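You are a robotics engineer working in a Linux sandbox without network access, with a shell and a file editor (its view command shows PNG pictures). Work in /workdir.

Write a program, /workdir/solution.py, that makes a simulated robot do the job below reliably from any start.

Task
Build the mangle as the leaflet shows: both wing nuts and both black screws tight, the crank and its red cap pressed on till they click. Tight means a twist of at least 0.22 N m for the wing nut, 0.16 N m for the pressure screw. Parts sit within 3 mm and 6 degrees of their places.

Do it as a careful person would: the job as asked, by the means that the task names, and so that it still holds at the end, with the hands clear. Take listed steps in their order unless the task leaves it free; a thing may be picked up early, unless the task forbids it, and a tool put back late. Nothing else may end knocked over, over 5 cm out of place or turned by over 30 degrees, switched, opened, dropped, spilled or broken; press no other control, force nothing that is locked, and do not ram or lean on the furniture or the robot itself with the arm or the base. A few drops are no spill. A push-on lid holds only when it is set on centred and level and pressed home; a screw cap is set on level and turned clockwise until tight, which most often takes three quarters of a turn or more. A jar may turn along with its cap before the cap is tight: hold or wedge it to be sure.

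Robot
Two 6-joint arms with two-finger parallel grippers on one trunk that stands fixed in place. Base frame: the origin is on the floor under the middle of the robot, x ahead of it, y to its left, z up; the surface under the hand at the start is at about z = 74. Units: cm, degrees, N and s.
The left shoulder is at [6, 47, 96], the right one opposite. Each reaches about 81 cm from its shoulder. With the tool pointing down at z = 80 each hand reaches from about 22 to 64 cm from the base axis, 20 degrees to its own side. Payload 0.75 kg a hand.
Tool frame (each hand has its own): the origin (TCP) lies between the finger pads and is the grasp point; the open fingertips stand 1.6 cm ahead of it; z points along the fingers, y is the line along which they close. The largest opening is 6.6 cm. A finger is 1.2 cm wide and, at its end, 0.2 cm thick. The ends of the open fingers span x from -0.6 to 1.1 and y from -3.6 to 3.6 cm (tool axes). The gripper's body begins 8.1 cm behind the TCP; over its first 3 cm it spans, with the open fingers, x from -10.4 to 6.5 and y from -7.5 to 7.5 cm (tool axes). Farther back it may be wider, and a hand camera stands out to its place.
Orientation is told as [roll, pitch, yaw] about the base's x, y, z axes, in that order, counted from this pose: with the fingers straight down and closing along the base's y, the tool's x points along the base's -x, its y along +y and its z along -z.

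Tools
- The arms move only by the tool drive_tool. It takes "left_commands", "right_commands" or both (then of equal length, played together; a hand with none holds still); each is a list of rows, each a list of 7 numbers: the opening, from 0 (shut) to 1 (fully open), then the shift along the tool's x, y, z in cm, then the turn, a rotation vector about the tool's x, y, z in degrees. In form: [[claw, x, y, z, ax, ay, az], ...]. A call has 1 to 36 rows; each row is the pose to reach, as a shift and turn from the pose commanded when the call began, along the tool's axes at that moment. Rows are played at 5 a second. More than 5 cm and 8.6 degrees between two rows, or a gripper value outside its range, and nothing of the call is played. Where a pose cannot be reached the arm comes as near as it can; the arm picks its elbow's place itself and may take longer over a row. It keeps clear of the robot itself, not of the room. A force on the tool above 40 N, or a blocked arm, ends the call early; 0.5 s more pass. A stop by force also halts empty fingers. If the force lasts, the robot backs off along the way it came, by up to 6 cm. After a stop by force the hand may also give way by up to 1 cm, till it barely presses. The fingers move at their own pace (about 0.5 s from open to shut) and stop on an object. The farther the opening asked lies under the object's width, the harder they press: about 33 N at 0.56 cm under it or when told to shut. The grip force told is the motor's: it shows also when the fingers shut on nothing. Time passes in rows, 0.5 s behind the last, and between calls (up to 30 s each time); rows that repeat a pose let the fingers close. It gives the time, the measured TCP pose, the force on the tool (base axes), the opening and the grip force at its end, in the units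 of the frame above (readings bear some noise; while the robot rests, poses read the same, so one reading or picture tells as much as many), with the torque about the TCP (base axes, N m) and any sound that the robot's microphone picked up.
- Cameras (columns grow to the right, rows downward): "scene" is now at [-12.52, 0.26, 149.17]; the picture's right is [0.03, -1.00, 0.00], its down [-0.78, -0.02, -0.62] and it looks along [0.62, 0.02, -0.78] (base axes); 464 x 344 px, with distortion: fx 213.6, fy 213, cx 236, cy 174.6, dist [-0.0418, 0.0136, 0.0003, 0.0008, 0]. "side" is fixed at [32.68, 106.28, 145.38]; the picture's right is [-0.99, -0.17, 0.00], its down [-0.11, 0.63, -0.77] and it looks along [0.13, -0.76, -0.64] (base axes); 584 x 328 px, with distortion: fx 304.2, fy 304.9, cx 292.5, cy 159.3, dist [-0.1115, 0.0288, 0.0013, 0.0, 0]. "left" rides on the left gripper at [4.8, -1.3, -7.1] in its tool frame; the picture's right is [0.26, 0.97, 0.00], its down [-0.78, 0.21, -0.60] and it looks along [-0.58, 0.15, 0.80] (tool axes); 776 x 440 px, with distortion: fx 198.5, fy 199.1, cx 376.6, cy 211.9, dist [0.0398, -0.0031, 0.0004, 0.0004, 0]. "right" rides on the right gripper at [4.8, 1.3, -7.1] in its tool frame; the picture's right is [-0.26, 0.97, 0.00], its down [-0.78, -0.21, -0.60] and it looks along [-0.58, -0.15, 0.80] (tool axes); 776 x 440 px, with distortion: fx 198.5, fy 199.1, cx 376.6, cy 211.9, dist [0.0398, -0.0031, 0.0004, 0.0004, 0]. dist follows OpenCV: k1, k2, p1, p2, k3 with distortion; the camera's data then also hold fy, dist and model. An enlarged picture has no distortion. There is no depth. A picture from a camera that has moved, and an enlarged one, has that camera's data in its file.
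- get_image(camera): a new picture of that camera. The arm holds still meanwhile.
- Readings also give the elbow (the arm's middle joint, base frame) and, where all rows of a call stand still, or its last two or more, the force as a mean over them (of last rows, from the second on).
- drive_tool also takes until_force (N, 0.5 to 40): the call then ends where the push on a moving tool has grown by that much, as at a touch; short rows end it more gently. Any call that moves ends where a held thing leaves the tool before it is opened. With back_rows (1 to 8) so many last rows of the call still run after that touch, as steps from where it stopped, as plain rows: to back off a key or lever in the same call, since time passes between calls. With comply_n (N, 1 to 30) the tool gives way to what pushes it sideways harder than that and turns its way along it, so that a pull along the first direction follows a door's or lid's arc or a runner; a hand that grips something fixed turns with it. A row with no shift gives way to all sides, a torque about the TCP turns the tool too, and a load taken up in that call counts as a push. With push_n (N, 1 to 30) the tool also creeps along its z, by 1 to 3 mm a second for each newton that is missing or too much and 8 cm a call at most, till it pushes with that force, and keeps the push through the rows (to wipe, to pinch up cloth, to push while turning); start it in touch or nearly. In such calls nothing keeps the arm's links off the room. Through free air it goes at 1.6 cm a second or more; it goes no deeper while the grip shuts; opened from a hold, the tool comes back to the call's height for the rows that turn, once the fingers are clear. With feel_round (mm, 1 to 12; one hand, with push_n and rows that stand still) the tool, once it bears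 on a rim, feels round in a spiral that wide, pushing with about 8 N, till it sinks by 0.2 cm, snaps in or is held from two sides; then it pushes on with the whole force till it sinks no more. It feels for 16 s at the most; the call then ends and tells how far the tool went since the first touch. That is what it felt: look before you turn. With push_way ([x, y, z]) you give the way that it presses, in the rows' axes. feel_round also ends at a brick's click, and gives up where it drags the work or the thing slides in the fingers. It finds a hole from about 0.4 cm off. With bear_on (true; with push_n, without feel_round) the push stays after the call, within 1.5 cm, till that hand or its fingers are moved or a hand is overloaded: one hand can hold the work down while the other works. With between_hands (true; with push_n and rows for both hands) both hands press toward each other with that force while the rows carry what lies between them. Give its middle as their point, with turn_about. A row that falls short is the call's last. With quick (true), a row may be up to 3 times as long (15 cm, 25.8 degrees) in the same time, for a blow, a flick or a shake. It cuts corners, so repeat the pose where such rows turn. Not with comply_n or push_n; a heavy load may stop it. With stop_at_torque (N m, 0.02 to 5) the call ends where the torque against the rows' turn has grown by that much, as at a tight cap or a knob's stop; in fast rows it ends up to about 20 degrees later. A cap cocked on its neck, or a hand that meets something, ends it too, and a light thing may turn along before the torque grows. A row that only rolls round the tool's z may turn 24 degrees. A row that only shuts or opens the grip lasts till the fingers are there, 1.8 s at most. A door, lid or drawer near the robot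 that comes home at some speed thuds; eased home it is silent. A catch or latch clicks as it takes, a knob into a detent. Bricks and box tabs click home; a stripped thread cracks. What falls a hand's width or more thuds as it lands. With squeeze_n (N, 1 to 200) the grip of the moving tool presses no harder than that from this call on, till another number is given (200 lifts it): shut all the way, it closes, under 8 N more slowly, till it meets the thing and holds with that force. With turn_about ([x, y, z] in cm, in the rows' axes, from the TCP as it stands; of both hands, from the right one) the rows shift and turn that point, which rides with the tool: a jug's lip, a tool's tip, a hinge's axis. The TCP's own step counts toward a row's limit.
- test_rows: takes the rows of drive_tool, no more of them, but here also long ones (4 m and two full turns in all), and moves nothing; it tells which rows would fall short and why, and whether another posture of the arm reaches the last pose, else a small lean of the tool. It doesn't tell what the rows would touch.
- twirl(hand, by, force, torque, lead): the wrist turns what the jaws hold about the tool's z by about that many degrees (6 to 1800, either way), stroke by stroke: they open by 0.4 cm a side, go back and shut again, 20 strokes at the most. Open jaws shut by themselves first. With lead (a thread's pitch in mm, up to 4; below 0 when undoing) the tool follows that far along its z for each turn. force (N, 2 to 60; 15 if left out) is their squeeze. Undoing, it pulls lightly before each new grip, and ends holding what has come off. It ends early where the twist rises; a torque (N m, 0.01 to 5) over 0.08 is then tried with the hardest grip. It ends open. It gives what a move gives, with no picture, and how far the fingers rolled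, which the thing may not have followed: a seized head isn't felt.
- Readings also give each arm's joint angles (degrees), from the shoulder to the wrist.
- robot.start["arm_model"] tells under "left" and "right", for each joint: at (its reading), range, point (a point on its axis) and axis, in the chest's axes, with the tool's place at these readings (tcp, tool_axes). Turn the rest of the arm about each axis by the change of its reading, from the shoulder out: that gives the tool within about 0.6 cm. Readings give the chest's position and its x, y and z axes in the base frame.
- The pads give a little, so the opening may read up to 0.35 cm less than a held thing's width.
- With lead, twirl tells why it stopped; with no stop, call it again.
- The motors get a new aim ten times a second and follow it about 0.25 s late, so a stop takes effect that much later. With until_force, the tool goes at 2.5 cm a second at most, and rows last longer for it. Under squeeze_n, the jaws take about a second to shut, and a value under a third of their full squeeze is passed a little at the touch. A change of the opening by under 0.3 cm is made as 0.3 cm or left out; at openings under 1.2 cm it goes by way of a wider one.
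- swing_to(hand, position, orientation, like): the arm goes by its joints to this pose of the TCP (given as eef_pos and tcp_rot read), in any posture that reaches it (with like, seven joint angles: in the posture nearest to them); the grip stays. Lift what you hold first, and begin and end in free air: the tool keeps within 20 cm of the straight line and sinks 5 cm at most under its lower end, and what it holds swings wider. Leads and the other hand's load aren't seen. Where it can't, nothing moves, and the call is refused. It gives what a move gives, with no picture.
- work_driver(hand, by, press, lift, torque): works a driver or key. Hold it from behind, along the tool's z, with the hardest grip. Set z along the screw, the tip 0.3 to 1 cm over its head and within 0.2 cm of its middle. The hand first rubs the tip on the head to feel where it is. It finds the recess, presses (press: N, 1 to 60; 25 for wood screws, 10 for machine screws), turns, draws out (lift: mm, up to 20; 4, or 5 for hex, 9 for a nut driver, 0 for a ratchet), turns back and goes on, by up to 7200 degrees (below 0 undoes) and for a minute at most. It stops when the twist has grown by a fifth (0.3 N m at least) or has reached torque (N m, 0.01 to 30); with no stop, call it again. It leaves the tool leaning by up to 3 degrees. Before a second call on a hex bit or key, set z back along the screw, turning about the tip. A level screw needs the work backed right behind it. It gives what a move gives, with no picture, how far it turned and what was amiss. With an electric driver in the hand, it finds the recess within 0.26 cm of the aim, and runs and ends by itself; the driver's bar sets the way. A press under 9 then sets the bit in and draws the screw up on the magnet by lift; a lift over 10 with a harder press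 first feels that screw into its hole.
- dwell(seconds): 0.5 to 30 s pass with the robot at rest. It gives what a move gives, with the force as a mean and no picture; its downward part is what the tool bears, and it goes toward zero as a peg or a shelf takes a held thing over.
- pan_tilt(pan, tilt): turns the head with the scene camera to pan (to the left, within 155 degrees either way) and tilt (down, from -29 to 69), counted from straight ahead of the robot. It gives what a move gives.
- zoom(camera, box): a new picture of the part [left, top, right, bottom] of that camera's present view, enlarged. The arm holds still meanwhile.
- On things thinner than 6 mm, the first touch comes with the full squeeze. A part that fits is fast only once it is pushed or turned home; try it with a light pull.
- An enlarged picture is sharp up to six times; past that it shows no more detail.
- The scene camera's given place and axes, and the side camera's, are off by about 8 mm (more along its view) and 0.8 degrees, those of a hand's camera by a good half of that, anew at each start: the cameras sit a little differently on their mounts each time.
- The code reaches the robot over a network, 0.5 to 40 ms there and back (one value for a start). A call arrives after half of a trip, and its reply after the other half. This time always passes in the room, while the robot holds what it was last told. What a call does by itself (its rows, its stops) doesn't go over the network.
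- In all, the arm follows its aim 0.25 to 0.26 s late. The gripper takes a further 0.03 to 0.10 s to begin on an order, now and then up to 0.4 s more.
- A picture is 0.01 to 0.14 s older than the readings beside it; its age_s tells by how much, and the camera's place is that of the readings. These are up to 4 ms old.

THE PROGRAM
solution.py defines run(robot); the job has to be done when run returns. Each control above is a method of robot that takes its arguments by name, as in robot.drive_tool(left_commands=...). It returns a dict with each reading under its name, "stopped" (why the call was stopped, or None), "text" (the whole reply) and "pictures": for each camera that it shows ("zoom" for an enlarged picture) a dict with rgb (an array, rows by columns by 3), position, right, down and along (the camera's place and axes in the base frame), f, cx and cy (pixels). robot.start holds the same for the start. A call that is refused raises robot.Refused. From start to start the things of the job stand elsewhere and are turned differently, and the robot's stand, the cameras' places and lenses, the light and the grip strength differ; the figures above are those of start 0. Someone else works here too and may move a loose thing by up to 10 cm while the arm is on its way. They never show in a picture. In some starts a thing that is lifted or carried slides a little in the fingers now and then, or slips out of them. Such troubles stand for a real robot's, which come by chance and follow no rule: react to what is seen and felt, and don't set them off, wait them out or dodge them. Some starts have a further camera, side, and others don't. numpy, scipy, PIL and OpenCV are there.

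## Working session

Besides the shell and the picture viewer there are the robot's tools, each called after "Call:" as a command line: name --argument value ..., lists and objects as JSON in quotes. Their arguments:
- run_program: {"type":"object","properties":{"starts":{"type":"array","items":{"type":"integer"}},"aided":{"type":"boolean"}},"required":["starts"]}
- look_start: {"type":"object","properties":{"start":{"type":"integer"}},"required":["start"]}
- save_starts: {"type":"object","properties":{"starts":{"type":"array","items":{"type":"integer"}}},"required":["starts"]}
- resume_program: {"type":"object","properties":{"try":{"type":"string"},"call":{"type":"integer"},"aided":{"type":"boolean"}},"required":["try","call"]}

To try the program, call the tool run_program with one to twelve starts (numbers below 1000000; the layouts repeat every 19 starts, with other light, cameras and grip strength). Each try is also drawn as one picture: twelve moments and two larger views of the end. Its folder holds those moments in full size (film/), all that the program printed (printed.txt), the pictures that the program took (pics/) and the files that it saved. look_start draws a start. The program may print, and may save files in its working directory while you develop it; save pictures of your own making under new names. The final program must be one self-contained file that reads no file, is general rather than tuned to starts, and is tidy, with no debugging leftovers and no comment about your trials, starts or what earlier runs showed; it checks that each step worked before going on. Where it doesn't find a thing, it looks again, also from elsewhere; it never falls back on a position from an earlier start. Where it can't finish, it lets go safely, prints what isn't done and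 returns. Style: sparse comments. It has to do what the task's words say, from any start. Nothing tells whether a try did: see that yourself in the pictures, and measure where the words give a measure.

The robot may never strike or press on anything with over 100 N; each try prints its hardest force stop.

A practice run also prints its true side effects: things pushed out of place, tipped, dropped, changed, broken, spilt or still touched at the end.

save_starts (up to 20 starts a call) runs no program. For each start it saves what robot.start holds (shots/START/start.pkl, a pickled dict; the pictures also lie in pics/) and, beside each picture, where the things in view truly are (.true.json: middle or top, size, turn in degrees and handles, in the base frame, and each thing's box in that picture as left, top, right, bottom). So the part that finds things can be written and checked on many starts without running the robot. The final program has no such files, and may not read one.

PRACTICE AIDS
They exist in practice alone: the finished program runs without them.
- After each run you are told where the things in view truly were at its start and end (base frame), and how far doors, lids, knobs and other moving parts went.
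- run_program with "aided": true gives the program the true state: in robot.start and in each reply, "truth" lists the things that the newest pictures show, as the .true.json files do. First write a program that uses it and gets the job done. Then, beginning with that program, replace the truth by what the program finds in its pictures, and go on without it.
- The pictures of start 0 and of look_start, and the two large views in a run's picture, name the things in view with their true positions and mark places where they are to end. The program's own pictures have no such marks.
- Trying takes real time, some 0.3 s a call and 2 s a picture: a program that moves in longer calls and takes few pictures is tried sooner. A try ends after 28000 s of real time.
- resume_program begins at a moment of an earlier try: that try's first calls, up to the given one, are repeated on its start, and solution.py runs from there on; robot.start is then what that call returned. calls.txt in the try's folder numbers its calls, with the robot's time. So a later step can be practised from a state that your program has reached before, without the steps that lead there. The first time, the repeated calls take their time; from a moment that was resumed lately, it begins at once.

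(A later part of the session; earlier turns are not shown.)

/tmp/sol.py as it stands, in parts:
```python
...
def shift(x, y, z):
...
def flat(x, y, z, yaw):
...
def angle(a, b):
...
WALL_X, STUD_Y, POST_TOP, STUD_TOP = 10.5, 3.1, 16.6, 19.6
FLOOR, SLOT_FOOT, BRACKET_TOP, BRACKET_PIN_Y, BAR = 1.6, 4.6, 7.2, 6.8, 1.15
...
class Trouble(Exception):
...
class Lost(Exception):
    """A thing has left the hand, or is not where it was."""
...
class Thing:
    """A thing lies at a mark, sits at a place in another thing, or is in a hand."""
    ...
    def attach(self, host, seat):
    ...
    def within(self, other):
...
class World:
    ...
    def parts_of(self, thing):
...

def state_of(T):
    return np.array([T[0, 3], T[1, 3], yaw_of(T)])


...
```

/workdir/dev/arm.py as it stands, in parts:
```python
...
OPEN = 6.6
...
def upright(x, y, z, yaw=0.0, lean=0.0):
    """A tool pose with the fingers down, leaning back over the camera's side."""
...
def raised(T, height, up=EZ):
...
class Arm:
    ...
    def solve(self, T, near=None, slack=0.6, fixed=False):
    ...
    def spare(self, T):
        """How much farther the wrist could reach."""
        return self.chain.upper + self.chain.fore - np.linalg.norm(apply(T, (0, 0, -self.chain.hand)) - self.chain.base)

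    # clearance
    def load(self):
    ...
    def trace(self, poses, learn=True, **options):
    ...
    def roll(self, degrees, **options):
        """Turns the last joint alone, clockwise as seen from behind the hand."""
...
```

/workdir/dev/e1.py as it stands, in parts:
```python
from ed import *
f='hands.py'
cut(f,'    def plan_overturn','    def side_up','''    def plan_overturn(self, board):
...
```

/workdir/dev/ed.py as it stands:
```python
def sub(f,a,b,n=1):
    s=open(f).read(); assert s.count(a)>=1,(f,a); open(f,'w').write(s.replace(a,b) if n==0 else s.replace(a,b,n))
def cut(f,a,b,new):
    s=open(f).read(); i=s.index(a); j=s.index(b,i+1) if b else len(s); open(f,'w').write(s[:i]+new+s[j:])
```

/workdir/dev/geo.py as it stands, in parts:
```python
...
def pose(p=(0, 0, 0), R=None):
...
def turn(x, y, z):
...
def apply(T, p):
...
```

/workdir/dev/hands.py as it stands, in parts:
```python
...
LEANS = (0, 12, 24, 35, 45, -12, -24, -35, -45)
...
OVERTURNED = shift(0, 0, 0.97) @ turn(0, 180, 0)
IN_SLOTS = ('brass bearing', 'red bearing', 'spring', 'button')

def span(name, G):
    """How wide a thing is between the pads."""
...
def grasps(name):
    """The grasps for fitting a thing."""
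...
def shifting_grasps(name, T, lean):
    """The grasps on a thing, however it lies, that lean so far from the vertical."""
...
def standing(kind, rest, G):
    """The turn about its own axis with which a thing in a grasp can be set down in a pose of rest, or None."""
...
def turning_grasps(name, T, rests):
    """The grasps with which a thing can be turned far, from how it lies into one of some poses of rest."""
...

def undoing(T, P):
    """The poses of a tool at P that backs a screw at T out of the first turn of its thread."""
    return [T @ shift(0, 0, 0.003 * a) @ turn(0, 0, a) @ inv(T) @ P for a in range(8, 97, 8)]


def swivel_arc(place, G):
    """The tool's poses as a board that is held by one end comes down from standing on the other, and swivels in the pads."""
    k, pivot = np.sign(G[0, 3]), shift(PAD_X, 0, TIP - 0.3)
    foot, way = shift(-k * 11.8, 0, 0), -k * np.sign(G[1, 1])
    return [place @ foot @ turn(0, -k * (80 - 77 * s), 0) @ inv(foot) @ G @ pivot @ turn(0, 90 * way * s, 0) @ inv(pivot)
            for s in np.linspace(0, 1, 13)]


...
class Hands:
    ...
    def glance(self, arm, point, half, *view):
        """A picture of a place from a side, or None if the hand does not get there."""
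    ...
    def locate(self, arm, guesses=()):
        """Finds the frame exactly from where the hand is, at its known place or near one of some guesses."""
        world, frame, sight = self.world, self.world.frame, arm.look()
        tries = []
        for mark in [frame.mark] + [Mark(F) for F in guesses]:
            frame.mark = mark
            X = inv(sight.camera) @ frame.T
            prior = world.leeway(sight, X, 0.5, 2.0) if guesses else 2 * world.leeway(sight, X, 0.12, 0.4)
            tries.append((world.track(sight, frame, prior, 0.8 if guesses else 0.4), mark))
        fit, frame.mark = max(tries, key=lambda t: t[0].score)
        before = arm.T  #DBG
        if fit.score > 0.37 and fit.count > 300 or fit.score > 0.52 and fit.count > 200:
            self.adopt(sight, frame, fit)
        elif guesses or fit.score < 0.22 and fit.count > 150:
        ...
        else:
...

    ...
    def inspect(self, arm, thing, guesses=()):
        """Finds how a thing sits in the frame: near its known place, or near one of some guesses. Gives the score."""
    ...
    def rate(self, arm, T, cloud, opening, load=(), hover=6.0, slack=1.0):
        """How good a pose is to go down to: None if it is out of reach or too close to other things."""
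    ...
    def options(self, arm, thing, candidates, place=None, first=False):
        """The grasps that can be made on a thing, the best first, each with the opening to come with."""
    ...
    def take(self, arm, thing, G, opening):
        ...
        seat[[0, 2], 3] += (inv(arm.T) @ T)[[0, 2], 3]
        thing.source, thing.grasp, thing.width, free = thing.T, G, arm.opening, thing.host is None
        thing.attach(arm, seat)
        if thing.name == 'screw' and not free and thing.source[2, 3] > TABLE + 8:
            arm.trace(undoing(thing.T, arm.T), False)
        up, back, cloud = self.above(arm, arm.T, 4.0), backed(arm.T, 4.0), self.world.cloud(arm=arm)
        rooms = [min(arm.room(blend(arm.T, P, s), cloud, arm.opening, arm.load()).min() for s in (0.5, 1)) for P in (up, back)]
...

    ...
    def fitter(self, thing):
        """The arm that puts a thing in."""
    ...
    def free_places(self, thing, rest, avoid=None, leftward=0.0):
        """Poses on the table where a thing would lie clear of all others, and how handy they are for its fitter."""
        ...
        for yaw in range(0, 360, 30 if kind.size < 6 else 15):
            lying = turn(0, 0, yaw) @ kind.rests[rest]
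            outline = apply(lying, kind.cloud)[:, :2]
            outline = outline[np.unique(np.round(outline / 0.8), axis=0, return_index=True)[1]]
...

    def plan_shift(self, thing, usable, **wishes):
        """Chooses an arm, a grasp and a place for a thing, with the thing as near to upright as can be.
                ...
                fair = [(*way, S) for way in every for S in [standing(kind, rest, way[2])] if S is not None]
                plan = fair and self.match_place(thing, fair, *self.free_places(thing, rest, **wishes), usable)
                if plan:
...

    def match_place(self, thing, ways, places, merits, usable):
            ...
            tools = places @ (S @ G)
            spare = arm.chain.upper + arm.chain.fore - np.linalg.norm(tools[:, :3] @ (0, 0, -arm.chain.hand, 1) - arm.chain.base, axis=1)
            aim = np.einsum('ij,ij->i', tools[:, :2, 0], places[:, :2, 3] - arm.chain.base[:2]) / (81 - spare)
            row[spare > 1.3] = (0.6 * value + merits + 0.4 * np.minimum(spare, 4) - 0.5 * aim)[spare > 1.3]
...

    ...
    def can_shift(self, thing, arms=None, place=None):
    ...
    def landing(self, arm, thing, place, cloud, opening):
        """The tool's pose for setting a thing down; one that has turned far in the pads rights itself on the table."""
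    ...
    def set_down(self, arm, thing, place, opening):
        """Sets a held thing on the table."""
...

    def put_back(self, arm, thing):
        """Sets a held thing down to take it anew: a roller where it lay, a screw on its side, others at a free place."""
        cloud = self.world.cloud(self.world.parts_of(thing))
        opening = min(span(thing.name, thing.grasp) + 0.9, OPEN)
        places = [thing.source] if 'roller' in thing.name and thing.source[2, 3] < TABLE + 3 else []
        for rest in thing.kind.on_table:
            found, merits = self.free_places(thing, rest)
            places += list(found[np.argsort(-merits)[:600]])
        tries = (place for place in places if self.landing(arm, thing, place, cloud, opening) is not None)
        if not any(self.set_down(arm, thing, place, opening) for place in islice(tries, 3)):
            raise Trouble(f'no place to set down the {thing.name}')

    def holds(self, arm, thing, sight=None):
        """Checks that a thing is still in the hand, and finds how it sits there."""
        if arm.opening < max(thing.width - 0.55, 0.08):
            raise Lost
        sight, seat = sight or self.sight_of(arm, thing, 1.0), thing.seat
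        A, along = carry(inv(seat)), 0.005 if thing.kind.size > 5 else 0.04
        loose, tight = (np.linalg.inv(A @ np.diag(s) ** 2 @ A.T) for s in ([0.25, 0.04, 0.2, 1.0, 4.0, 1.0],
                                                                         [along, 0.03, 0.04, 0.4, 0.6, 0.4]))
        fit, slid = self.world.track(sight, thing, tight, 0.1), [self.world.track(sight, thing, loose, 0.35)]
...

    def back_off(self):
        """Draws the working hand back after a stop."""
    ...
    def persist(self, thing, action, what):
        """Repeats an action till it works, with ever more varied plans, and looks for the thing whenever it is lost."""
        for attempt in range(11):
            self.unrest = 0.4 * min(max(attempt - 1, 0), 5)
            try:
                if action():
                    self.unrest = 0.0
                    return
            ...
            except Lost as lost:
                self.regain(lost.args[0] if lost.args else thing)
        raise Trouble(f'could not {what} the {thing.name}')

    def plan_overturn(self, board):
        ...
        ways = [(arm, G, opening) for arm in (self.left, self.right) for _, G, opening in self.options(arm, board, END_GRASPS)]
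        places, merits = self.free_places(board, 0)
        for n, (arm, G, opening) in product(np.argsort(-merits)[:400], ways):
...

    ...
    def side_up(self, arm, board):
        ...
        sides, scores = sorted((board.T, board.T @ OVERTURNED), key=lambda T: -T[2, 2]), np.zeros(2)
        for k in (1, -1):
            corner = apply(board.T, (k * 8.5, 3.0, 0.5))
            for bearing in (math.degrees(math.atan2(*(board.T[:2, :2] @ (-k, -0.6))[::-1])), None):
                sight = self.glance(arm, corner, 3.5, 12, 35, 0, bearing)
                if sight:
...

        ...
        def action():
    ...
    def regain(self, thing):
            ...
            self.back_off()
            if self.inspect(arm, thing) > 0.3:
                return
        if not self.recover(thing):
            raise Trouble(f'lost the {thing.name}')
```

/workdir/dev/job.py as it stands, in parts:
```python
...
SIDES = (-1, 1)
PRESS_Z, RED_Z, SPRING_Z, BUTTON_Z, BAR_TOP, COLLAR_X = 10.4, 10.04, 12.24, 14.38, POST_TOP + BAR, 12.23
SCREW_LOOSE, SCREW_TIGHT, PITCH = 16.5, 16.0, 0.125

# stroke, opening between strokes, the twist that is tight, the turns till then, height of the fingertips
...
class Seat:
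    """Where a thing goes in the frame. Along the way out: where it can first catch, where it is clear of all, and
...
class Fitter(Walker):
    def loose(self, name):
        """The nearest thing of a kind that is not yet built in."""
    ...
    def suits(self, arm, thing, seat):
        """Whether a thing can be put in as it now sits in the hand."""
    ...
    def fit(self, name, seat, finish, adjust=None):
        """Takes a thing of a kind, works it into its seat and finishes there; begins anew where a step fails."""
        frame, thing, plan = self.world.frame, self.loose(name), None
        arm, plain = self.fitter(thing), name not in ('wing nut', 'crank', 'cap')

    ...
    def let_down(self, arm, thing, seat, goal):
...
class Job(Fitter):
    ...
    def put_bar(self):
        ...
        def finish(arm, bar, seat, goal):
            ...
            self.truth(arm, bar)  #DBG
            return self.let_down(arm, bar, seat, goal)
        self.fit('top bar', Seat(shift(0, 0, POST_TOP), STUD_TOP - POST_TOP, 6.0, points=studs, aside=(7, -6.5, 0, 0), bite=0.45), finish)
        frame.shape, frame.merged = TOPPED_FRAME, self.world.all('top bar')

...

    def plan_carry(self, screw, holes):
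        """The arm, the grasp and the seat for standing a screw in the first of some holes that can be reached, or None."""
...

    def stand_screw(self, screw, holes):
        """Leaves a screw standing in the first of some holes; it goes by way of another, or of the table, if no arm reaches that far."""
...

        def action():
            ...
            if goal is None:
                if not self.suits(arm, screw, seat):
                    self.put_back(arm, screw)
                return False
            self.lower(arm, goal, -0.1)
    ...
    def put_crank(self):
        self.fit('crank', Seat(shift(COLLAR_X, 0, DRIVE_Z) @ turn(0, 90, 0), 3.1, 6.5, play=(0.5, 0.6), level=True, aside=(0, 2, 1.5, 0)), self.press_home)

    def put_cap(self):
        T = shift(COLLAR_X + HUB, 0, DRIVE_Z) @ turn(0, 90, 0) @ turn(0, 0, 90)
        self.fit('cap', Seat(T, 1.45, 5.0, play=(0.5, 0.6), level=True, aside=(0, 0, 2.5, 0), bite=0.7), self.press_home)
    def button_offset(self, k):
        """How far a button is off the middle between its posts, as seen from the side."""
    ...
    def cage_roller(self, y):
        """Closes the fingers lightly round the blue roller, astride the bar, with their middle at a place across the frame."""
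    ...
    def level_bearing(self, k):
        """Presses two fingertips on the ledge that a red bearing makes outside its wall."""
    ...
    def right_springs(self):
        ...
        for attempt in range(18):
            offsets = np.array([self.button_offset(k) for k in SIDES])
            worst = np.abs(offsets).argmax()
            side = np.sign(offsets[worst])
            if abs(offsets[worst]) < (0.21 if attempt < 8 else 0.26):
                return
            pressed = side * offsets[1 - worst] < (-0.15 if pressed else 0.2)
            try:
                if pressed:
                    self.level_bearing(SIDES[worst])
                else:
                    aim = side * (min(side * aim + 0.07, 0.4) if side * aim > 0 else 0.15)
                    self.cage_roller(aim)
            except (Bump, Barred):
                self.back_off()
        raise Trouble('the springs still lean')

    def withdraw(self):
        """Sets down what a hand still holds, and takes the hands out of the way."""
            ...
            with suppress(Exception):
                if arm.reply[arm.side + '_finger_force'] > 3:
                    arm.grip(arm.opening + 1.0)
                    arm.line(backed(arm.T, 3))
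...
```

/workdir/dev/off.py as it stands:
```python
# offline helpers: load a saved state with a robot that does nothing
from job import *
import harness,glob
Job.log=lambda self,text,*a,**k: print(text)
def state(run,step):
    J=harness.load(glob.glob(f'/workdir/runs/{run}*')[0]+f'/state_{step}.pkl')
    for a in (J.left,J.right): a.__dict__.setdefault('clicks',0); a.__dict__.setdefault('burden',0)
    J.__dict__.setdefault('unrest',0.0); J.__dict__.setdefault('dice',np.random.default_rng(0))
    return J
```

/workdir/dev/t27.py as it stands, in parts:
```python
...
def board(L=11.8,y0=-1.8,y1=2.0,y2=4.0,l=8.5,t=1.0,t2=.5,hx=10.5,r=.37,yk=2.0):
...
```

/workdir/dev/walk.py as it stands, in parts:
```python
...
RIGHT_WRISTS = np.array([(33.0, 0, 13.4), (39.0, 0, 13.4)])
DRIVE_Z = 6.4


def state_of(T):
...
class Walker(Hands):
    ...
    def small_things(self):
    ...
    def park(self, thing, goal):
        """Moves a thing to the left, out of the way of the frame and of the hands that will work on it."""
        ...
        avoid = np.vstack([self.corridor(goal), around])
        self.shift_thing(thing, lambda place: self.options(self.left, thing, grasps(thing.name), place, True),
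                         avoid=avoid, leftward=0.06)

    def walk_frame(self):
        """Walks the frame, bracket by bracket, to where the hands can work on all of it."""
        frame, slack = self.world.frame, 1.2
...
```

```bash
cd /workdir/dev; cp -r *.py bak/ 2>/dev/null; head -20 geo.py; cat > /tmp/e.py <<'E'
from ed import *
# persist
sub('hands.py','''        for attempt in range(11):
            self.unrest = 0.4 * min(max(attempt - 1, 0), 5)
            try:
                if action():
''','''        missing = []
        for attempt in range(12):
            self.unrest = 0.4 * min(max(attempt - 1, 0), 5)
            try:
                while missing:
                    self.regain(missing[-1])
                    missing.pop()
                if action():
''')
sub('hands.py','''                self.regain(lost.args[0] if lost.args else thing)
''','''                gone = lost.args[0] if lost.args else thing
                missing = [t for t in missing if t is not gone] + [gone]
''')
sub('hands.py','''            if self.inspect(arm, thing) > 0.3:
                return
        if not self.recover''','''            if self.inspect(arm, thing) > 0.3 or self.glance(arm, thing.T[:3, 3], 5, 16, 20) and self.inspect(arm, thing) > 0.36:
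                return
        if not self.recover''')
# undoing
cut('hands.py','def undoing(T, P):','def swivel_arc','')
sub('hands.py','''        if thing.name == 'screw' and not free and thing.source[2, 3] > TABLE + 8:
            arm.trace(undoing(thing.T, arm.T), False)
''','''        if threaded:
            arm.roll(-UNDOING)
''')
sub('hands.py','''        thing.source, thing.grasp, thing.width, free = thing.T, G, arm.opening, thing.host is None
''','''        free, threaded = thing.host is None, thing.name == 'screw' and thing.within(self.world.frame)
        thing.source, thing.grasp, thing.width = thing.T, G, arm.opening
''')
sub('hands.py','''IN_SLOTS = (''','''UNDOING = 96  # degrees that free a screw from the start of its thread
IN_SLOTS = (''')
# put back
sub('arm.py','''        return self.chain.upper + self.chain.fore - np.linalg.norm(apply(T, (0, 0, -self.chain.hand)) - self.chain.base)
''','''        wrist = T[..., :3, :] @ (0, 0, -self.chain.hand, 1)
        return self.chain.upper + self.chain.fore - np.linalg.norm(wrist - self.chain.base, axis=-1)
''')
sub('hands.py','''            spare = arm.chain.upper + arm.chain.fore - np.linalg.norm(tools[:, :3] @ (0, 0, -arm.chain.hand, 1) - arm.chain.base, axis=1)
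''','''            spare = arm.spare(tools)
''')
sub('hands.py','turn(0, 0, yaw) @ kind.rests[rest]\n            outline','turn(0, 0, yaw) @ rest\n            outline')
sub('hands.py','self.free_places(thing, rest, **wishes)','self.free_places(thing, kind.rests[rest], **wishes)')
sub('hands.py','self.free_places(board, 0)','self.free_places(board, board.kind.rests[0])')
cut('hands.py','    def put_back(self, arm, thing):','    def holds(','''    def put_back(self, arm, thing):
        """Sets a held thing down to take it anew: a roller where it lay, others at a free place, if need be at a slant."""
        kind, cloud = thing.kind, self.world.cloud(self.world.parts_of(thing))
        opening = min(span(thing.name, thing.grasp) + 0.9, OPEN)
        rests = [kind.rests[n] @ S for n in kind.on_table for S in [standing(kind, n, thing.grasp)] if S is not None]
        slants = [upright(0, 0, 0, 0, lean) @ thing.seat for lean in (55, -55, 30, -30, 0)]
        slants = [pose((0, 0, TABLE - (kind.cloud @ T[2, :3]).min()), T[:3, :3]) for T in slants]
        for rest in rests + sorted(slants, key=lambda T: apply(T, kind.shape.middle)[2]):
            found, merits = self.free_places(thing, rest)
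            found = found[np.argsort(-merits)]
            places = [thing.source] if 'roller' in thing.name and thing.source[2, 3] < TABLE + 3 else []
            places += list(found[arm.spare(found @ thing.grasp) > 1][:600])
            tries = (place for place in places if self.landing(arm, thing, place, cloud, opening) is not None)
            if any(self.set_down(arm, thing, place, opening) for place in islice(tries, 3)):
                if any(rest is T for T in slants):
                    raise Lost(thing)
                return
        raise Trouble(f'no place to set down the {thing.name}')

''')
# plan_carry
cut('job.py','    def plan_carry(self, screw, holes):','    def stand_screw','''    def screw_holds(self, screw, leans):
        """The ways to take a screw. From a hole of the bar it is backed out by the wrist alone."""
        if screw.within(self.world.frame):
            return [(value, self.left, G, opening) for value, G, opening in self.options(self.left, screw, grasps('screw'))
                    if self.left.chain.sign * self.left.solve(screw.T @ G)[5] > UNDOING - 165]
        candidates = ([G for lean in leans for G in shifting_grasps('screw', screw.T, lean)] if screw.T[2, 2] > 0.99
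                      else turning_grasps('screw', screw.T, [0]))
        return [(value, arm, G, opening) for arm in (self.left, self.right) for value, G, opening in self.options(arm, screw, candidates)
                if arm.solve(raised(screw.T @ G, 4), slack=0.8) is not None]

    def plan_carry(self, screw, holes):
        """The arm, the grasp and the seat for standing a screw in the first of some holes that can be reached, or None.
        A hand that leans far sees little of the frame, and goes to the hole on its own side."""
        frame, cloud = self.world.frame, self.world.cloud([screw])
        for leans, choice in ((LEANS, holes), ((54,), holes), ((62,), holes[::-1])):
            every = self.screw_holds(screw, leans)
            for hole in choice:
                found = []
                for (value, arm, G, opening), spin in product(every, range(0, 360, 20)):
                    T = hole @ turn(0, 0, spin)
                    there = self.rate(arm, frame.T @ T @ G, cloud, opening, hover=4.0)
                    if there is not None and arm.solve(raised(frame.T @ T @ G, 4.5), slack=1) is not None:
                        found.append((value + there + (arm is self.left), arm, G, opening, T))
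                if found:
                    return max(found, key=lambda f: f[0])[1:]
        return None

''')
sub('job.py','''                if not self.suits(arm, screw, seat):
                    self.put_back(arm, screw)
''','''                self.put_back(arm, screw)
''')
sub('hands.py','fit.score > 0.37 and fit.count > 300 or fit.score > 0.52 and fit.count > 200','fit.score > 0.37 and fit.count > 300 or fit.score > 0.52 and fit.count > 200 or fit.score > 0.58 and fit.count > 100')
sub('job.py','''                if arm.reply[arm.side + '_finger_force'] > 3:
''','''                if arm.reply[arm.side + '_finger_force'] > 3 and not arm.load():
''')
E
python /tmp/e.py; grep -n "free_places\|undoing" *.py | grep -v "^t[0-9]"; cat drive.py; grep -h "locate 0" /workdir/runs/079*/log.txt /workdir/runs/078*/log.txt | awk '$6<=200' | cut -c1-90 | head -50
```

```text
import math
import time
from contextlib import suppress
from dataclasses import dataclass, replace
from itertools import islice, product, takewhile

import cv2
import numpy as np
from scipy import ndimage
from scipy.spatial import ConvexHull, cKDTree
from scipy.spatial.transform import Rotation

# ---------------------------------------------------------------- geometry

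DOWN = np.diag([-1.0, 1.0, -1.0])
EX, EY, EZ = np.eye(3)


def unit(v):
    v = np.asarray(v, float)
e1.py:7:        places, merits = self.free_places(board, 0)
hands.py:118:def undoing(T, P):
hands.py:386:            arm.trace(undoing(thing.T, arm.T), False)
hands.py:412:    def free_places(self, thing, rest, avoid=None, leftward=0.0):
hands.py:446:                plan = fair and self.match_place(thing, fair, *self.free_places(thing, rest, **wishes), usable)
hands.py:520:            found, merits = self.free_places(thing, rest)
hands.py:575:        places, merits = self.free_places(board, 0)
job.py:493:                 and (not screw.within(frame) or arm.solve(undoing(screw.T, screw.T @ G)[-1], arm.solve(screw.T @ G), 3) is not None)]
# usage: drive.py [RUN STATE] -> writes a development solution.py; prints the call to resume at
import sys,re,glob
STEPS='survey prepare put_pan walk_frame put_brass put_rollers put_red put_springs put_buttons put_bar put_nuts put_screws put_boards put_crank put_cap right_springs'.split()
state=None; steps=STEPS
a=sys.argv[1:]
P=([float(x[1:]) for x in a if x[0]=='%']+[0])[0]; a=[x for x in a if x[0]!='%']
until=[x[1:] for x in a if x[0]==':']; a=[x for x in a if x[0]!=':']
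if a:
    d=glob.glob(f'/workdir/runs/{a[0]}*')[0]; state=f'{d}/state_{a[1]}.pkl'; steps=STEPS[STEPS.index(a[1])+1:]
    print(d.split('/')[-1],re.search(f'saved {a[1]} at call (\\d+)',open(d+'/log.txt').read())[1])
if until: steps=steps[:steps.index(until[0])+1]
open('/workdir/solution.py','w').write(f'''import sys; sys.path.insert(0,'/workdir/dev')
from job import *
import harness
@harness.guard
def run(robot):
    J=harness.begin(robot,Job,{state!r})
    harness.drops(robot,{P})
    try:
        for step in {steps!r}:
            getattr(J,step)(); J.save(step)
    except Exception:
        harness.failed(); J.withdraw()
    else:
        if step=='right_springs': J.withdraw()
''')
[306 421s] locate 0.46 n 145 fix [0. 0. 0. 0. 0. 0.] <54>
[1007 1438s] locate 0.53 n 200 fix [ 0.04 -0.1   0.03 -0.17 -0.09  0.07] <171>
[956 1319s] locate 0.55 n 183 fix [-0.04  0.1   0.04  0.   -0.06 -0.03] <158>
[204 285s] locate 0.54 n 81 fix [0. 0. 0. 0. 0. 0.] <39>
[835 1144s] locate 0.47 n 155 fix [ 0.08  0.1   0.04 -0.14  0.09  0.4 ] <137>
[864 1183s] locate 0.57 n 192 fix [-0.02  0.02 -0.04  0.06 -0.09 -0.06] <145>
[888 1218s] locate 0.52 n 192 fix [ 0.   -0.06 -0.01 -0.12  0.11  0.29] <154>
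[199 292s] locate 0.43 n 95 fix [0. 0. 0. 0. 0. 0.] <39>
[756 1075s] locate 0.51 n 180 fix [ 0.04  0.13  0.07 -0.22 -0.04  0.18] <133>
[284 404s] locate 0.54 n 88 fix [0. 0. 0. 0. 0. 0.] <49>
[309 436s] locate 0.53 n 83 fix [ 0.09 -0.03  0.06 -0.08 -0.17  0.15] <56>
[813 1183s] locate 0.89 n 52 fix [0. 0. 0. 0. 0. 0.] <138>
[816 1185s] locate 0.62 n 133 fix [0. 0. 0. 0. 0. 0.] <140>
[827 1203s] locate 0.60 n 138 fix [0. 0. 0. 0. 0. 0.] <142>
[839 1222s] locate 0.59 n 151 fix [0. 0. 0. 0. 0. 0.] <144>
[849 1241s] locate 0.63 n 141 fix [0. 0. 0. 0. 0. 0.] <146>
[861 1260s] locate 0.62 n 156 fix [0. 0. 0. 0. 0. 0.] <148>
[234 332s] locate 0.53 n 94 fix [0. 0. 0. 0. 0. 0.] <45>
[900 1264s] locate 0.54 n 180 fix [-0.18 -0.03  0.07 -0.14 -0.13  0.  ] <155>
[103 168s] locate 0.32 n 151 fix [0. 0. 0. 0. 0. 0.] <19>
[105 168s] locate 0.32 n 153 fix [0. 0. 0. 0. 0. 0.] <21>
[85 140s] locate 0.59 n 197 fix [0. 0. 0. 0. 0. 0.] <16>Traceback (most recent call last):
  File "/tmp/e.py", line 1, in <module>
    from ed import *
ModuleNotFoundError: No module named 'ed'
```

```bash
cd /workdir/dev; PYTHONPATH=. python /tmp/e.py; cat > /tmp/e2.py <<'E'
from ed import *
sub('hands.py',"thing.name == 'screw' and thing.within(self.world.frame)\n","thing.name == 'screw' and thing.within(self.world.frame) and G[2, 2] < -0.99\n")
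sub('walk.py','''    def walk_frame(self):
''','''    def clear_round(self):
        """Moves the small things to which the finished mangle would bar the way."""
        world, frame = self.world, self.world.frame
        later = [Thing(name, frame.T @ T) for name, T in BULKY_PARTS]
        for thing in self.small_things():
            world.things += later
            shut_in = not self.can_shift(thing)
            del world.things[-len(later):]
            if shut_in and self.can_shift(thing):
                self.park(thing, state_of(frame.T))

    def walk_frame(self):
''')
sub('walk.py','''DRIVE_Z = 6.4
''','''DRIVE_Z, PRESS_Z, BAR_TOP, COLLAR_X, SCREW_LOOSE = 6.4, 10.4, POST_TOP + BAR, 12.23, 16.5
BOARD_SEATS = {k: flat(0, k * BRACKET_PIN_Y, BRACKET_TOP, 90 + 90 * k) for k in (1, -1)}
CRANK_SEAT = shift(COLLAR_X, 0, DRIVE_Z) @ turn(0, 90, 0)
BULKY_PARTS = [('drive roller', shift(0, 0, DRIVE_Z)), ('top bar', shift(0, 0, POST_TOP)), ('crank', CRANK_SEAT)] + [
    part for k in (1, -1) for part in (('board', BOARD_SEATS[k]), ('screw', shift(k * WALL_X, 0, SCREW_LOOSE)),
                                       ('wing nut', shift(k * WALL_X, k * STUD_Y, BAR_TOP)))]
''')
sub('walk.py','''        self.shift_thing(thing, lambda place: self.options(self.left, thing, grasps(thing.name), place, True),
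                         avoid=avoid, leftward=0.06)''','''        self.shift_thing(thing, lambda place: self.options(self.fitter(thing), thing, grasps(thing.name), place, True),
                         avoid=avoid, leftward=0.06 * (self.fitter(thing) is self.left))''')
sub('job.py','''PRESS_Z, RED_Z, SPRING_Z, BUTTON_Z, BAR_TOP, COLLAR_X = 10.4, 10.04, 12.24, 14.38, POST_TOP + BAR, 12.23
SCREW_LOOSE, SCREW_TIGHT, PITCH = 16.5, 16.0, 0.125
''','''RED_Z, SPRING_Z, BUTTON_Z, SCREW_TIGHT, PITCH = 10.04, 12.24, 14.38, 16.0, 0.125
''')
sub('job.py','''        for k in (1, -1):
            T, holes = flat(0, k * BRACKET_PIN_Y, BRACKET_TOP, 90 + 90 * k), [(j * WALL_X, 0, 0) for j in SIDES]

''','''        holes = [(k * WALL_X, 0, 0) for k in SIDES]
        self.clear_round()
        for k, T in BOARD_SEATS.items():
''')
sub('job.py','Seat(shift(COLLAR_X, 0, DRIVE_Z) @ turn(0, 90, 0), 3.1','Seat(CRANK_SEAT, 3.1')
sub('job.py','T = shift(COLLAR_X + HUB, 0, DRIVE_Z) @ turn(0, 90, 0) @ turn(0, 0, 90)','T = CRANK_SEAT @ flat(0, 0, HUB, 90)')
sub('job.py','''            return self.let_down(arm, bar, seat, goal)
''','''            return self.let_down(arm, bar, seat, goal)
        self.clear_round()
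''')
cut('job.py','''            offsets = np.array([self.button_offset(k)''','''        raise Trouble('the springs still lean')''','''            try:
                offsets = np.array([self.button_offset(k) for k in SIDES])
                worst = np.abs(offsets).argmax()
                side = np.sign(offsets[worst])
                if abs(offsets[worst]) < (0.21 if attempt < 8 else 0.26):
                    return
                pressed = side * offsets[1 - worst] < (-0.15 if pressed else 0.2)
                if pressed:
                    self.level_bearing(SIDES[worst])
                else:
                    aim = side * (min(side * aim + 0.07, 0.4) if side * aim > 0 else 0.15)
                    self.cage_roller(aim)
            except (Bump, Barred):
                self.back_off()
            except Lost:
                self.regain(self.world.frame)
''')
E
PYTHONPATH=. python /tmp/e2.py; cat ed.py; sed -n '/def right_springs/,/def withdraw/p' job.py; sed -n '/def put_boards/,/def put_crank/p' job.py;  sed -n '/^def swivel_arc/,+2p' hands.py
cat > t81.py <<'E'
from off import *
import time,os
np.set_printoptions(precision=1,suppress=True,linewidth=200)
seen=set()
for d in sorted(glob.glob('/workdir/runs/07[2-9]*'),reverse=True):
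    run=d.split('/')[-1]; L=int(run.split('start')[1])%19
    if L in seen or not os.path.exists(d+'/state_put_buttons.pkl'): continue
    seen.add(L); out=[]
    for step in ('walk_frame','put_buttons','put_screws'):
        if not os.path.exists(d+f'/state_{step}.pkl'): continue
        J=harness.load(d+f'/state_{step}.pkl'); J.__dict__.setdefault('unrest',0.0); J.__dict__.setdefault('dice',np.random.default_rng(0))
        def shift_thing(thing,usable,**w):
            plan=J.plan_shift(thing,usable,**w); out.append(f'{step}:{thing.name}{thing.T[:2,3]}->{(plan[0].side,plan[3][:2,3]) if plan else None}')
        J.shift_thing=shift_thing; J.clear_round()
        out+= [f'{step}:stuck {t.name}' for t in J.small_things() if not J.can_shift(t)]
        if step=='put_buttons':
            F=J.world.frame; b=J.loose('top bar'); b.attach(F,shift(0,0,POST_TOP))
            for s in J.world.all('screw'):
                holes=[shift(k*WALL_X,0,SCREW_LOOSE) for k in SIDES]; p=J.plan_carry(s,holes)
                out.append(f'{p[0].side[0]}{angle(p[1][:3,2],-EZ):.0f}>{p[3][0,3]:.0f}' if p else 'NOCARRY')
    print(L,run,*out,flush=True)
E
time python t81.py
```

```text
def sub(f,a,b,n=1):
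    s=open(f).read(); assert s.count(a)>=1,(f,a); open(f,'w').write(s.replace(a,b) if n==0 else s.replace(a,b,n))
def cut(f,a,b,new):
    s=open(f).read(); i=s.index(a); j=s.index(b,i+1) if b else len(s); open(f,'w').write(s[:i]+new+s[j:])
    def right_springs(self):
        """The blue roller tends to lie off the crest of the other, and so to lever its springs against the posts."""
        aim, pressed = 0.0, False
        for attempt in range(18):
            try:
                offsets = np.array([self.button_offset(k) for k in SIDES])
                worst = np.abs(offsets).argmax()
                side = np.sign(offsets[worst])
                if abs(offsets[worst]) < (0.21 if attempt < 8 else 0.26):
                    return
                pressed = side * offsets[1 - worst] < (-0.15 if pressed else 0.2)
                if pressed:
                    self.level_bearing(SIDES[worst])
                else:
                    aim = side * (min(side * aim + 0.07, 0.4) if side * aim > 0 else 0.15)
                    self.cage_roller(aim)
            except (Bump, Barred):
                self.back_off()
            except Lost:
                self.regain(self.world.frame)
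        raise Trouble('the springs still lean')

    def withdraw(self):
    def put_boards(self):
        """A board is set on its pins with the tongue raised, so that the hand keeps clear of the rollers and the bar."""
        holes = [(k * WALL_X, 0, 0) for k in SIDES]
        self.clear_round()
        for k, T in BOARD_SEATS.items():
            def finish(arm, board, seat, goal):
                self.holds(arm, board)  #DBG
                self.release(arm, board, T)
                arm.line(self.hovering(goal, replace(seat, hover=7.0)))
                return self.seated(arm, board, seat)
            self.fit('board', Seat(T @ shift(0, 0, 0.7) @ turn(16, 0, 0), 0.85, 4.0, 0.4, (0.9, 0.45), holes,
                                   aside=(0, 3.2 * k, 0.5, 14 * (k > 0)), bite=0.55, rest=T), finish)

    def put_crank(self):
def swivel_arc(place, G):
    """The tool's poses as a board that is held by one end comes down from standing on the other, and swivels in the pads."""
    k, pivot = np.sign(G[0, 3]), shift(PAD_X, 0, TIP - 0.3)
17 079_start207 walk_frame:red bearing[36. 17.]->('left', array([29.5, 64.5])) l24>-10 l35>-10
12 079_start202 r12>10 r12>10
11 079_start201 l12>-10 l24>-10
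9 079_start199 walk_frame:cap[62.6 14.1]->('left', array([38.5, -7.5])) put_buttons:cap[62.7 14.1]->('left', array([35.5,  0. ])) l12>-10 l24>-10 put_screws:cap[62.7 14.1]->('left', array([31. ,  1.5]))
8 079_start198 l24>-10 l35>-10
7 079_start197 r12>10 r12>10
6 079_start196 r45>10 r45>10
5 079_start195 r24>10 r24>10
14 076_start71 walk_frame:wing nut[38.5 13.9]->('left', array([41.5, 75. ])) put_buttons:wing nut[38.5 14. ]->('left', array([31., 72.])) l35>-10 r62>10
2 076_start59 r35>10 r35>10
10 076_start48 l35>-10 r35>10
18 076_start37 l45>-10 r45>10
16 076_start35 l45>-10 r45>10
13 074_start32 r24>10 r24>10
4 072_start23 r45>10 r45>10
1 072_start20 walk_frame:wing nut[54.6  5.2]->('left', array([31., 66.])) put_buttons:wing nut[54.6  5.3]->('left', array([31., 66.])) l45>-10 r35>10
real	0m30.305s
user	0m40.997s
sys	0m0.305s
```

```bash
cd /workdir/dev; cat > /tmp/e2.py <<'E'
from ed import *
cut('walk.py','    def clear_round(self):','    def walk_frame','''    def clear_round(self, name, T):
        """Moves the small things to which a part at T in the frame would bar the way."""
        world, frame = self.world, self.world.frame
        for thing in self.small_things():
            world.things.append(Thing(name, frame.T @ T))
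            shut_in = not self.can_shift(thing)
            world.things.pop()
            if shut_in and self.can_shift(thing):
                self.park(thing, state_of(frame.T))

''')
cut('walk.py','DRIVE_Z, PRESS_Z, BAR_TOP','\n\ndef state_of','DRIVE_Z = 6.4\n')
sub('job.py','''RED_Z, SPRING_Z, BUTTON_Z, SCREW_TIGHT, PITCH = 10.04, 12.24, 14.38, 16.0, 0.125
''','''PRESS_Z, RED_Z, SPRING_Z, BUTTON_Z, BAR_TOP, COLLAR_X = 10.4, 10.04, 12.24, 14.38, POST_TOP + BAR, 12.23
SCREW_LOOSE, SCREW_TIGHT, PITCH = 16.5, 16.0, 0.125
CRANK_SEAT = shift(COLLAR_X, 0, DRIVE_Z) @ turn(0, 90, 0)
''')
sub('job.py','''        holes = [(k * WALL_X, 0, 0) for k in SIDES]
        self.clear_round()
        for k, T in BOARD_SEATS.items():
''','''        for k in (1, -1):
            T, holes = flat(0, k * BRACKET_PIN_Y, BRACKET_TOP, 90 + 90 * k), [(j * WALL_X, 0, 0) for j in SIDES]

''')
sub('job.py','''        self.clear_round()
''','')
sub('job.py','''        frame, thing, plan = self.world.frame, self.loose(name), None
''','''        self.clear_round(name, seat.home)
        frame, thing, plan = self.world.frame, self.loose(name), None
''')
E
PYTHONPATH=. python /tmp/e2.py; python build.py /tmp/sol.py; python -m pyflakes /tmp/sol.py 2>&1 | head; for r in 195 196 207 198 201; do ./lg 079_start$r | grep -B4 -A3 -E "recover|back off" | cut -c1-140 | head -24; echo ----; done
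```

```text
3088 lines
python3.13: No module named pyflakes
[206 305s] take brass bearing left miss [0.2 0.1 0.06 -0.35 0.38 -0.06] opening 0.0 settle [0.13, 0.23, 0.12]
[208 307s] fetch brass bearing lean 0 height 5.2
[210 308s] spot weak 0.00
[210 308s] spot brass bearing 0.00 edges 0.00 <33>
[210 308s] recover brass bearing near [32.65 57.83 74. ]
[213 311s] search brass bearing 0.66 [34.46 53.23 74. ] [-0. -0. 1.]
[217 317s] back off
[218 318s] search brass bearing 0.63 [34.47 53.23 74. ] [-0. -0. 1.] [(87, 1.0, 0.0), (46, -1.0, 2.2), (20, -0.0, 1.9), (12, -0.0, 1.2)] <34
[218 318s] fetch brass bearing lean 0 height 5.2
[221 323s] spot brass bearing 0.58 edges 0.53 <35>
----
[322 415s] holds red bearing 0.59 [0.02 -0.01 -0.02 0.18 0.12 0.13] 0.60 [0.03 -0.01 -0.04 0.38 0.17 0.24] <66>
[327 421s] fetch red bearing lean 0 height 0.4
[330 429s] spot weak 0.20
[330 429s] spot red bearing 0.20 edges 0.01 <67>
[330 429s] recover red bearing near [32.56 -1.29 74. ]
[333 433s] search red bearing 0.76 [39.03 2.76 74. ] [-0. -0. 1.]
[337 439s] search red bearing 0.78 [39.01 2.78 74. ] [-0. -0. 1.] [(395, 1.0, 0.0), (392, 1.0, 0.0), (60, -1.0, 3.4), (59, -1.0, 3.4), (31, 
[337 439s] search red bearing 0.78 [39.01 2.78 74. ] [-0. -0. 1.] [(395, 1.0, 0.0), (392, 1.0, 0.0), (60, -1.0, 3.4), (59, -1.0, 3.4), (31, 
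----
[183 272s] take brass bearing left miss [-0.18 -0.11 -0.15 0.2 -0.25 0.09] opening 0.78 settle [0.18, 0.21, 0.13, 0.16]
[185 274s] fetch brass bearing lean 0 height 4.4
[187 275s] spot weak 0.00
[187 275s] spot brass bearing 0.00 edges 0.00 <34>
[187 275s] recover brass bearing near [26.63 8.95 74. ]
[190 279s] search brass bearing 0.60 [35.3 9.78 74. ] [-0. 0. 1.]
[194 285s] search brass bearing 0.76 [35.27 9.86 74. ] [-0. 0. 1.] [(302, 1.0, 0.0), (297, 1.0, 0.0), (148, -1.0, 2.2), (147, -1.0, 2.2), (3
[194 285s] search brass bearing 0.76 [35.27 9.86 74. ] [-0. 0. 1.] [(302, 1.0, 0.0), (297, 1.0, 0.0), (148, -1.0, 2.2), (147, -1.0, 2.2), (3
--
[366 477s] fetch spring lean 0 height 0.0
[368 482s] spot spring 0.63 edges 0.54 <83>
[372 486s] take spring left miss [0.02 0.05 0.08 -0.01 0.04 -0.25] opening 1.92 settle [0.19, 0.07]
 [373] drive_tool stopped=stopped in row 2 (left hand): the held thing left the tool; the commanded pose is now the measured one heard=None
[373 488s] recover spring near [33.88 -2.08 74. ]
[377 491s] search spring 0.67 [32.88 -0.59 74. ] [0. 0. 1.]
[381 494s] search spring 0.65 [32.89 -0.58 74. ] [-0. 0. 1.] [(71, 1.0, 0.0), (70, 1.0, 0.0), (38, 0.0, 1.0), (33, -0.0, 1.0)] <84>
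[381 494s] search spring 0.65 [32.89 -0.58 74. ] [-0. 0. 1.] [(71, 1.0, 0.0), (70, 1.0, 0.0), (38, 0.0, 1.0), (33, -0.0, 1.0)] <85>
--
[453 584s] locate 0.41 n 839 fix [0.01 -0.13 0.01 0.1 -0.17 -0.03] <107>
[455 589s] spot top bar 0.84 edges 0.83 <108>
[460 595s] take top bar left miss [-0.06 0.06 -0.03 0.13 0.11 -0.06] opening 2.57 settle [0.19, 0.03]
 [462] drive_tool stopped=stopped in row 5 (left hand): the held thing left the tool; the commanded pose is now the measured one heard=None
[462 597s] recover top bar near [39.51 87.16 74. ]
[466 602s] search top bar 0.47 [41.06 81.67 75.7 ] [0. 0. 1.]
----
----
----
```

```bash
cd /workdir/dev; ./tx 079_start195 214 217 left | cut -c1-420; awk '/^#216 /,/^#217 /' /workdir/runs/079_start195/texts.txt | tail -6 | cut -c1-400;  awk '/^#215 /,/^#216 /' /workdir/runs/079_start195/texts.txt | tail -4 | cut -c1-400; ./lg 079_start207 "take top bar left miss .-0.06" | head -40 | cut -c1-150; grep -h "stopped=" /workdir/runs/07[89]*/log.txt | grep -v "stopped=None" | sed 's/.*stopped=//; s/row [0-9]*//' | cut -c1-100 | sort | uniq -c
```

```text
#214 drive_tool {}  eef_pos[37.77, 53.57, 83.33] tcp_rot[-2.6, -2.3, 16.2] ft_force[-2.1, -0.4, -0.2] moment[0.03, -0.04, -0.03] opening6.58 joint angles[-13.2, 9.1, 0.0, 126.5, 3.6, 42.1, 0.3]
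#215 zoom {'camera': 'left', 'box': [186, 0, 590, 229]} 
#216 drive_tool {}  eef_pos[19.42, 50.47, 99.27] tcp_rot[-2.3, -42.5, 16.1] ft_force[1.0, 0.1, 1.7] moment[0.04, -0.03, 0.01] opening6.58 joint angles[-66.6, -80.3, 0.0, 156.6, 34.0, 77.8, -51.1]
right_joint angles: [6.5, -12.4, 0.0, 107.3, 0.1, 85.5, 5.1]
right_elbow: [5.39, -47.1, 126.6]
left joints allow a turn about the tool's z of: [180.0, -160.0]
chest position: [0.0, 0.01, 95.99]
chest axes: [[1.0, 0.0, 0.0], [0.0, 1.0, 0.0], [0.0, 0.0, 1.0]]
head pan, tilt: [14.0, 51.9]
#215 zoom {'camera': 'left', 'box': [186, 0, 590, 229]} keys=['stopped', 'text', '1.99 times; it has an f, cx and cy of its own', 'pictures']
1.99 times; it has an f, cx and cy of its own
#216 drive_tool {} keys=['stopped', 'text', 'time', 'left hand out of reach, approached as far as the arm can', "left joints allow a turn about the tool's z of", 'chest position', 'chest axes', 'head pan, tilt', 'pictures']
[460 595s] take top bar left miss [-0.06 0.06 -0.03 0.13 0.11 -0.06] opening 2.57 settle [0.19, 0.03]
 [462] drive_tool stopped=stopped in row 5 (left hand): the held thing left the tool; the commanded pose is now the measured one heard=None
[462 597s] recover top bar near [39.51 87.16 74. ]
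[466 602s] search top bar 0.47 [41.06 81.67 75.7 ] [0. 0. 1.]
[470 607s] search top bar 0.59 [41.23 81.69 75.7 ] [-0. 0. 1.] [(475, 1.0, 1.7), (307, 1.0, 1.7), (271, 1.0, 0.0), (170, 1.0, 0.0)] <109>
[470 607s] search top bar 0.59 [41.23 81.69 75.7 ] [-0. 0. 1.] [(475, 1.0, 1.7), (307, 1.0, 1.7), (271, 1.0, 0.0), (170, 1.0, 0.0)] <110>
[470 607s] search perch [41.23 81.69 75.7 ] [-0. 0. 1.] <111>
[470 607s] fetch top bar lean 0 height 0.0
[472 614s] locate 0.42 n 841 fix [0.06 -0.15 0.03 0.06 -0.18 -0.03] <112>
[474 618s] spot weak 0.00
[474 618s] spot top bar 0.00 edges 0.76 <113>
[481 626s] take top bar left miss [-0.06 0.13 -0.13 -0.04 -0.08 0.18] opening 2.57 settle [0.12, 0.28, 0.25, 0.11]
[484 631s] locate 0.46 n 272 fix [0.07 -0.15 0.02 0.07 -0.19 -0.03] <114>
[484 631s] holds top bar 0.62 [-0. -0. 0.05 -0.07 -0.44 -0.07] 0.65 [-0.23 0.02 0.17 -0.21 -0.43 -0.1 ] <115>
[487 634s] holds top bar 0.61 [-0. 0.01 0. -0.21 0.02 0.15] 0.63 [-0.21 0.01 0.03 -0.45 0.47 0.02] <116>
[488 635s] settle [0.22, 0.05]
[489 636s] feed -0.30 [-0.01 -0.05 -0.37] 0.4 f [0.22 -1.29 -3.3 ]
[490 637s] feed -0.77 [-0.02 -0.05 -0.86] 0.3 f [0.68 -0.84 -4. ]
[492 644s] lower -0.10 [-0.06 -0.04 0.17] f [-2.3 2.8 7.3]
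[497 648s] locate 0.46 n 559 fix [-0.05 -0. 0.03 -0.06 -0.04 0.12] <117>
[498 648s] inspect top bar 0.71 n 813 off [0.04 0.15 -0.02] [0.73 -0.38 -0.1 ] of [0.71] <118>
[498 648s] seated top bar 0.71 off 0.17
[498 648s] === saved put_bar at call 498
[498 648s] fetch wing nut lean 0 height 0.0
[500 655s] spot wing nut 0.55 edges 0.48 <119>
[505 660s] take wing nut left miss [0.01 0.03 0.12 0.03 0.07 0.62] opening 1.51 settle [0.3, 0.26, 0.06]
[508 665s] locate 0.45 n 845 fix [-0.17 0.03 0.04 0.14 -0.05 0.09] <120>
[509 665s] holds wing nut 0.49 [-0.07 0. -0.05 0.01 -0.21 0.25] 0.52 [-0.1 0.01 -0. -0.05 -0.97 0.61] <121>
[511 667s] locate 0.46 n 749 fix [-0.04 0.07 -0.02 0.01 -0.11 0.08] <122>
[512 667s] holds wing nut 0.53 [-0. -0. 0. -0.02 -0.01 0.06] 0.53 [-0.01 0. 0. -0.02 0.2 0.14] <123>
[514 669s] settle [0.22, 0.14, 0.07]
[515 670s] feed -0.30 [-0.05 0.04 -0.11] 0.2 f [-0.92 -0.89 8.8 ]
[516 676s] rubbed [-0.08 -0.02 -0.17] 0.4 f [-2.34 -4.13 2.2 ]
[517 677s] feed -0.57 [-0.05 0.02 -0.38] 0.4 f [-0.28 -1.33 8.6 ]
[518 682s] rubbed [0.18 0.13 -0.46] 0.2 f [-0.38 -1.34 0.5 ]
[519 684s] feed -0.86 [0.13 0.12 -0.52] 0.7 f [2.15 -1.51 9.8 ]
[521 684s] locate 0.44 n 813 fix [0.07 0. 0.06 0.11 0.01 -0.04] <124>
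[522 684s] holds wing nut 0.19 [-0.03 0.01 -0.03 -0.03 -0.07 0.02] 0.28 [0.25 0.01 -0. -0.09 -19.07 -0.06] <125>
[523 687s] settle [0.37, 0.08]
[524 688s] feed -0.30 [0.01 0.01 -0.29] 0.1 f [0.3 0.03 1. ]
      2 stopped in  (left hand): the force on the tool passed its limit at 40 N (the readings are from after
      1 stopped in  (left hand): the force on the tool passed its limit at 41 N (the readings are from after
      8 stopped in  (left hand): the held thing left the tool; the commanded pose is now the measured one he
```

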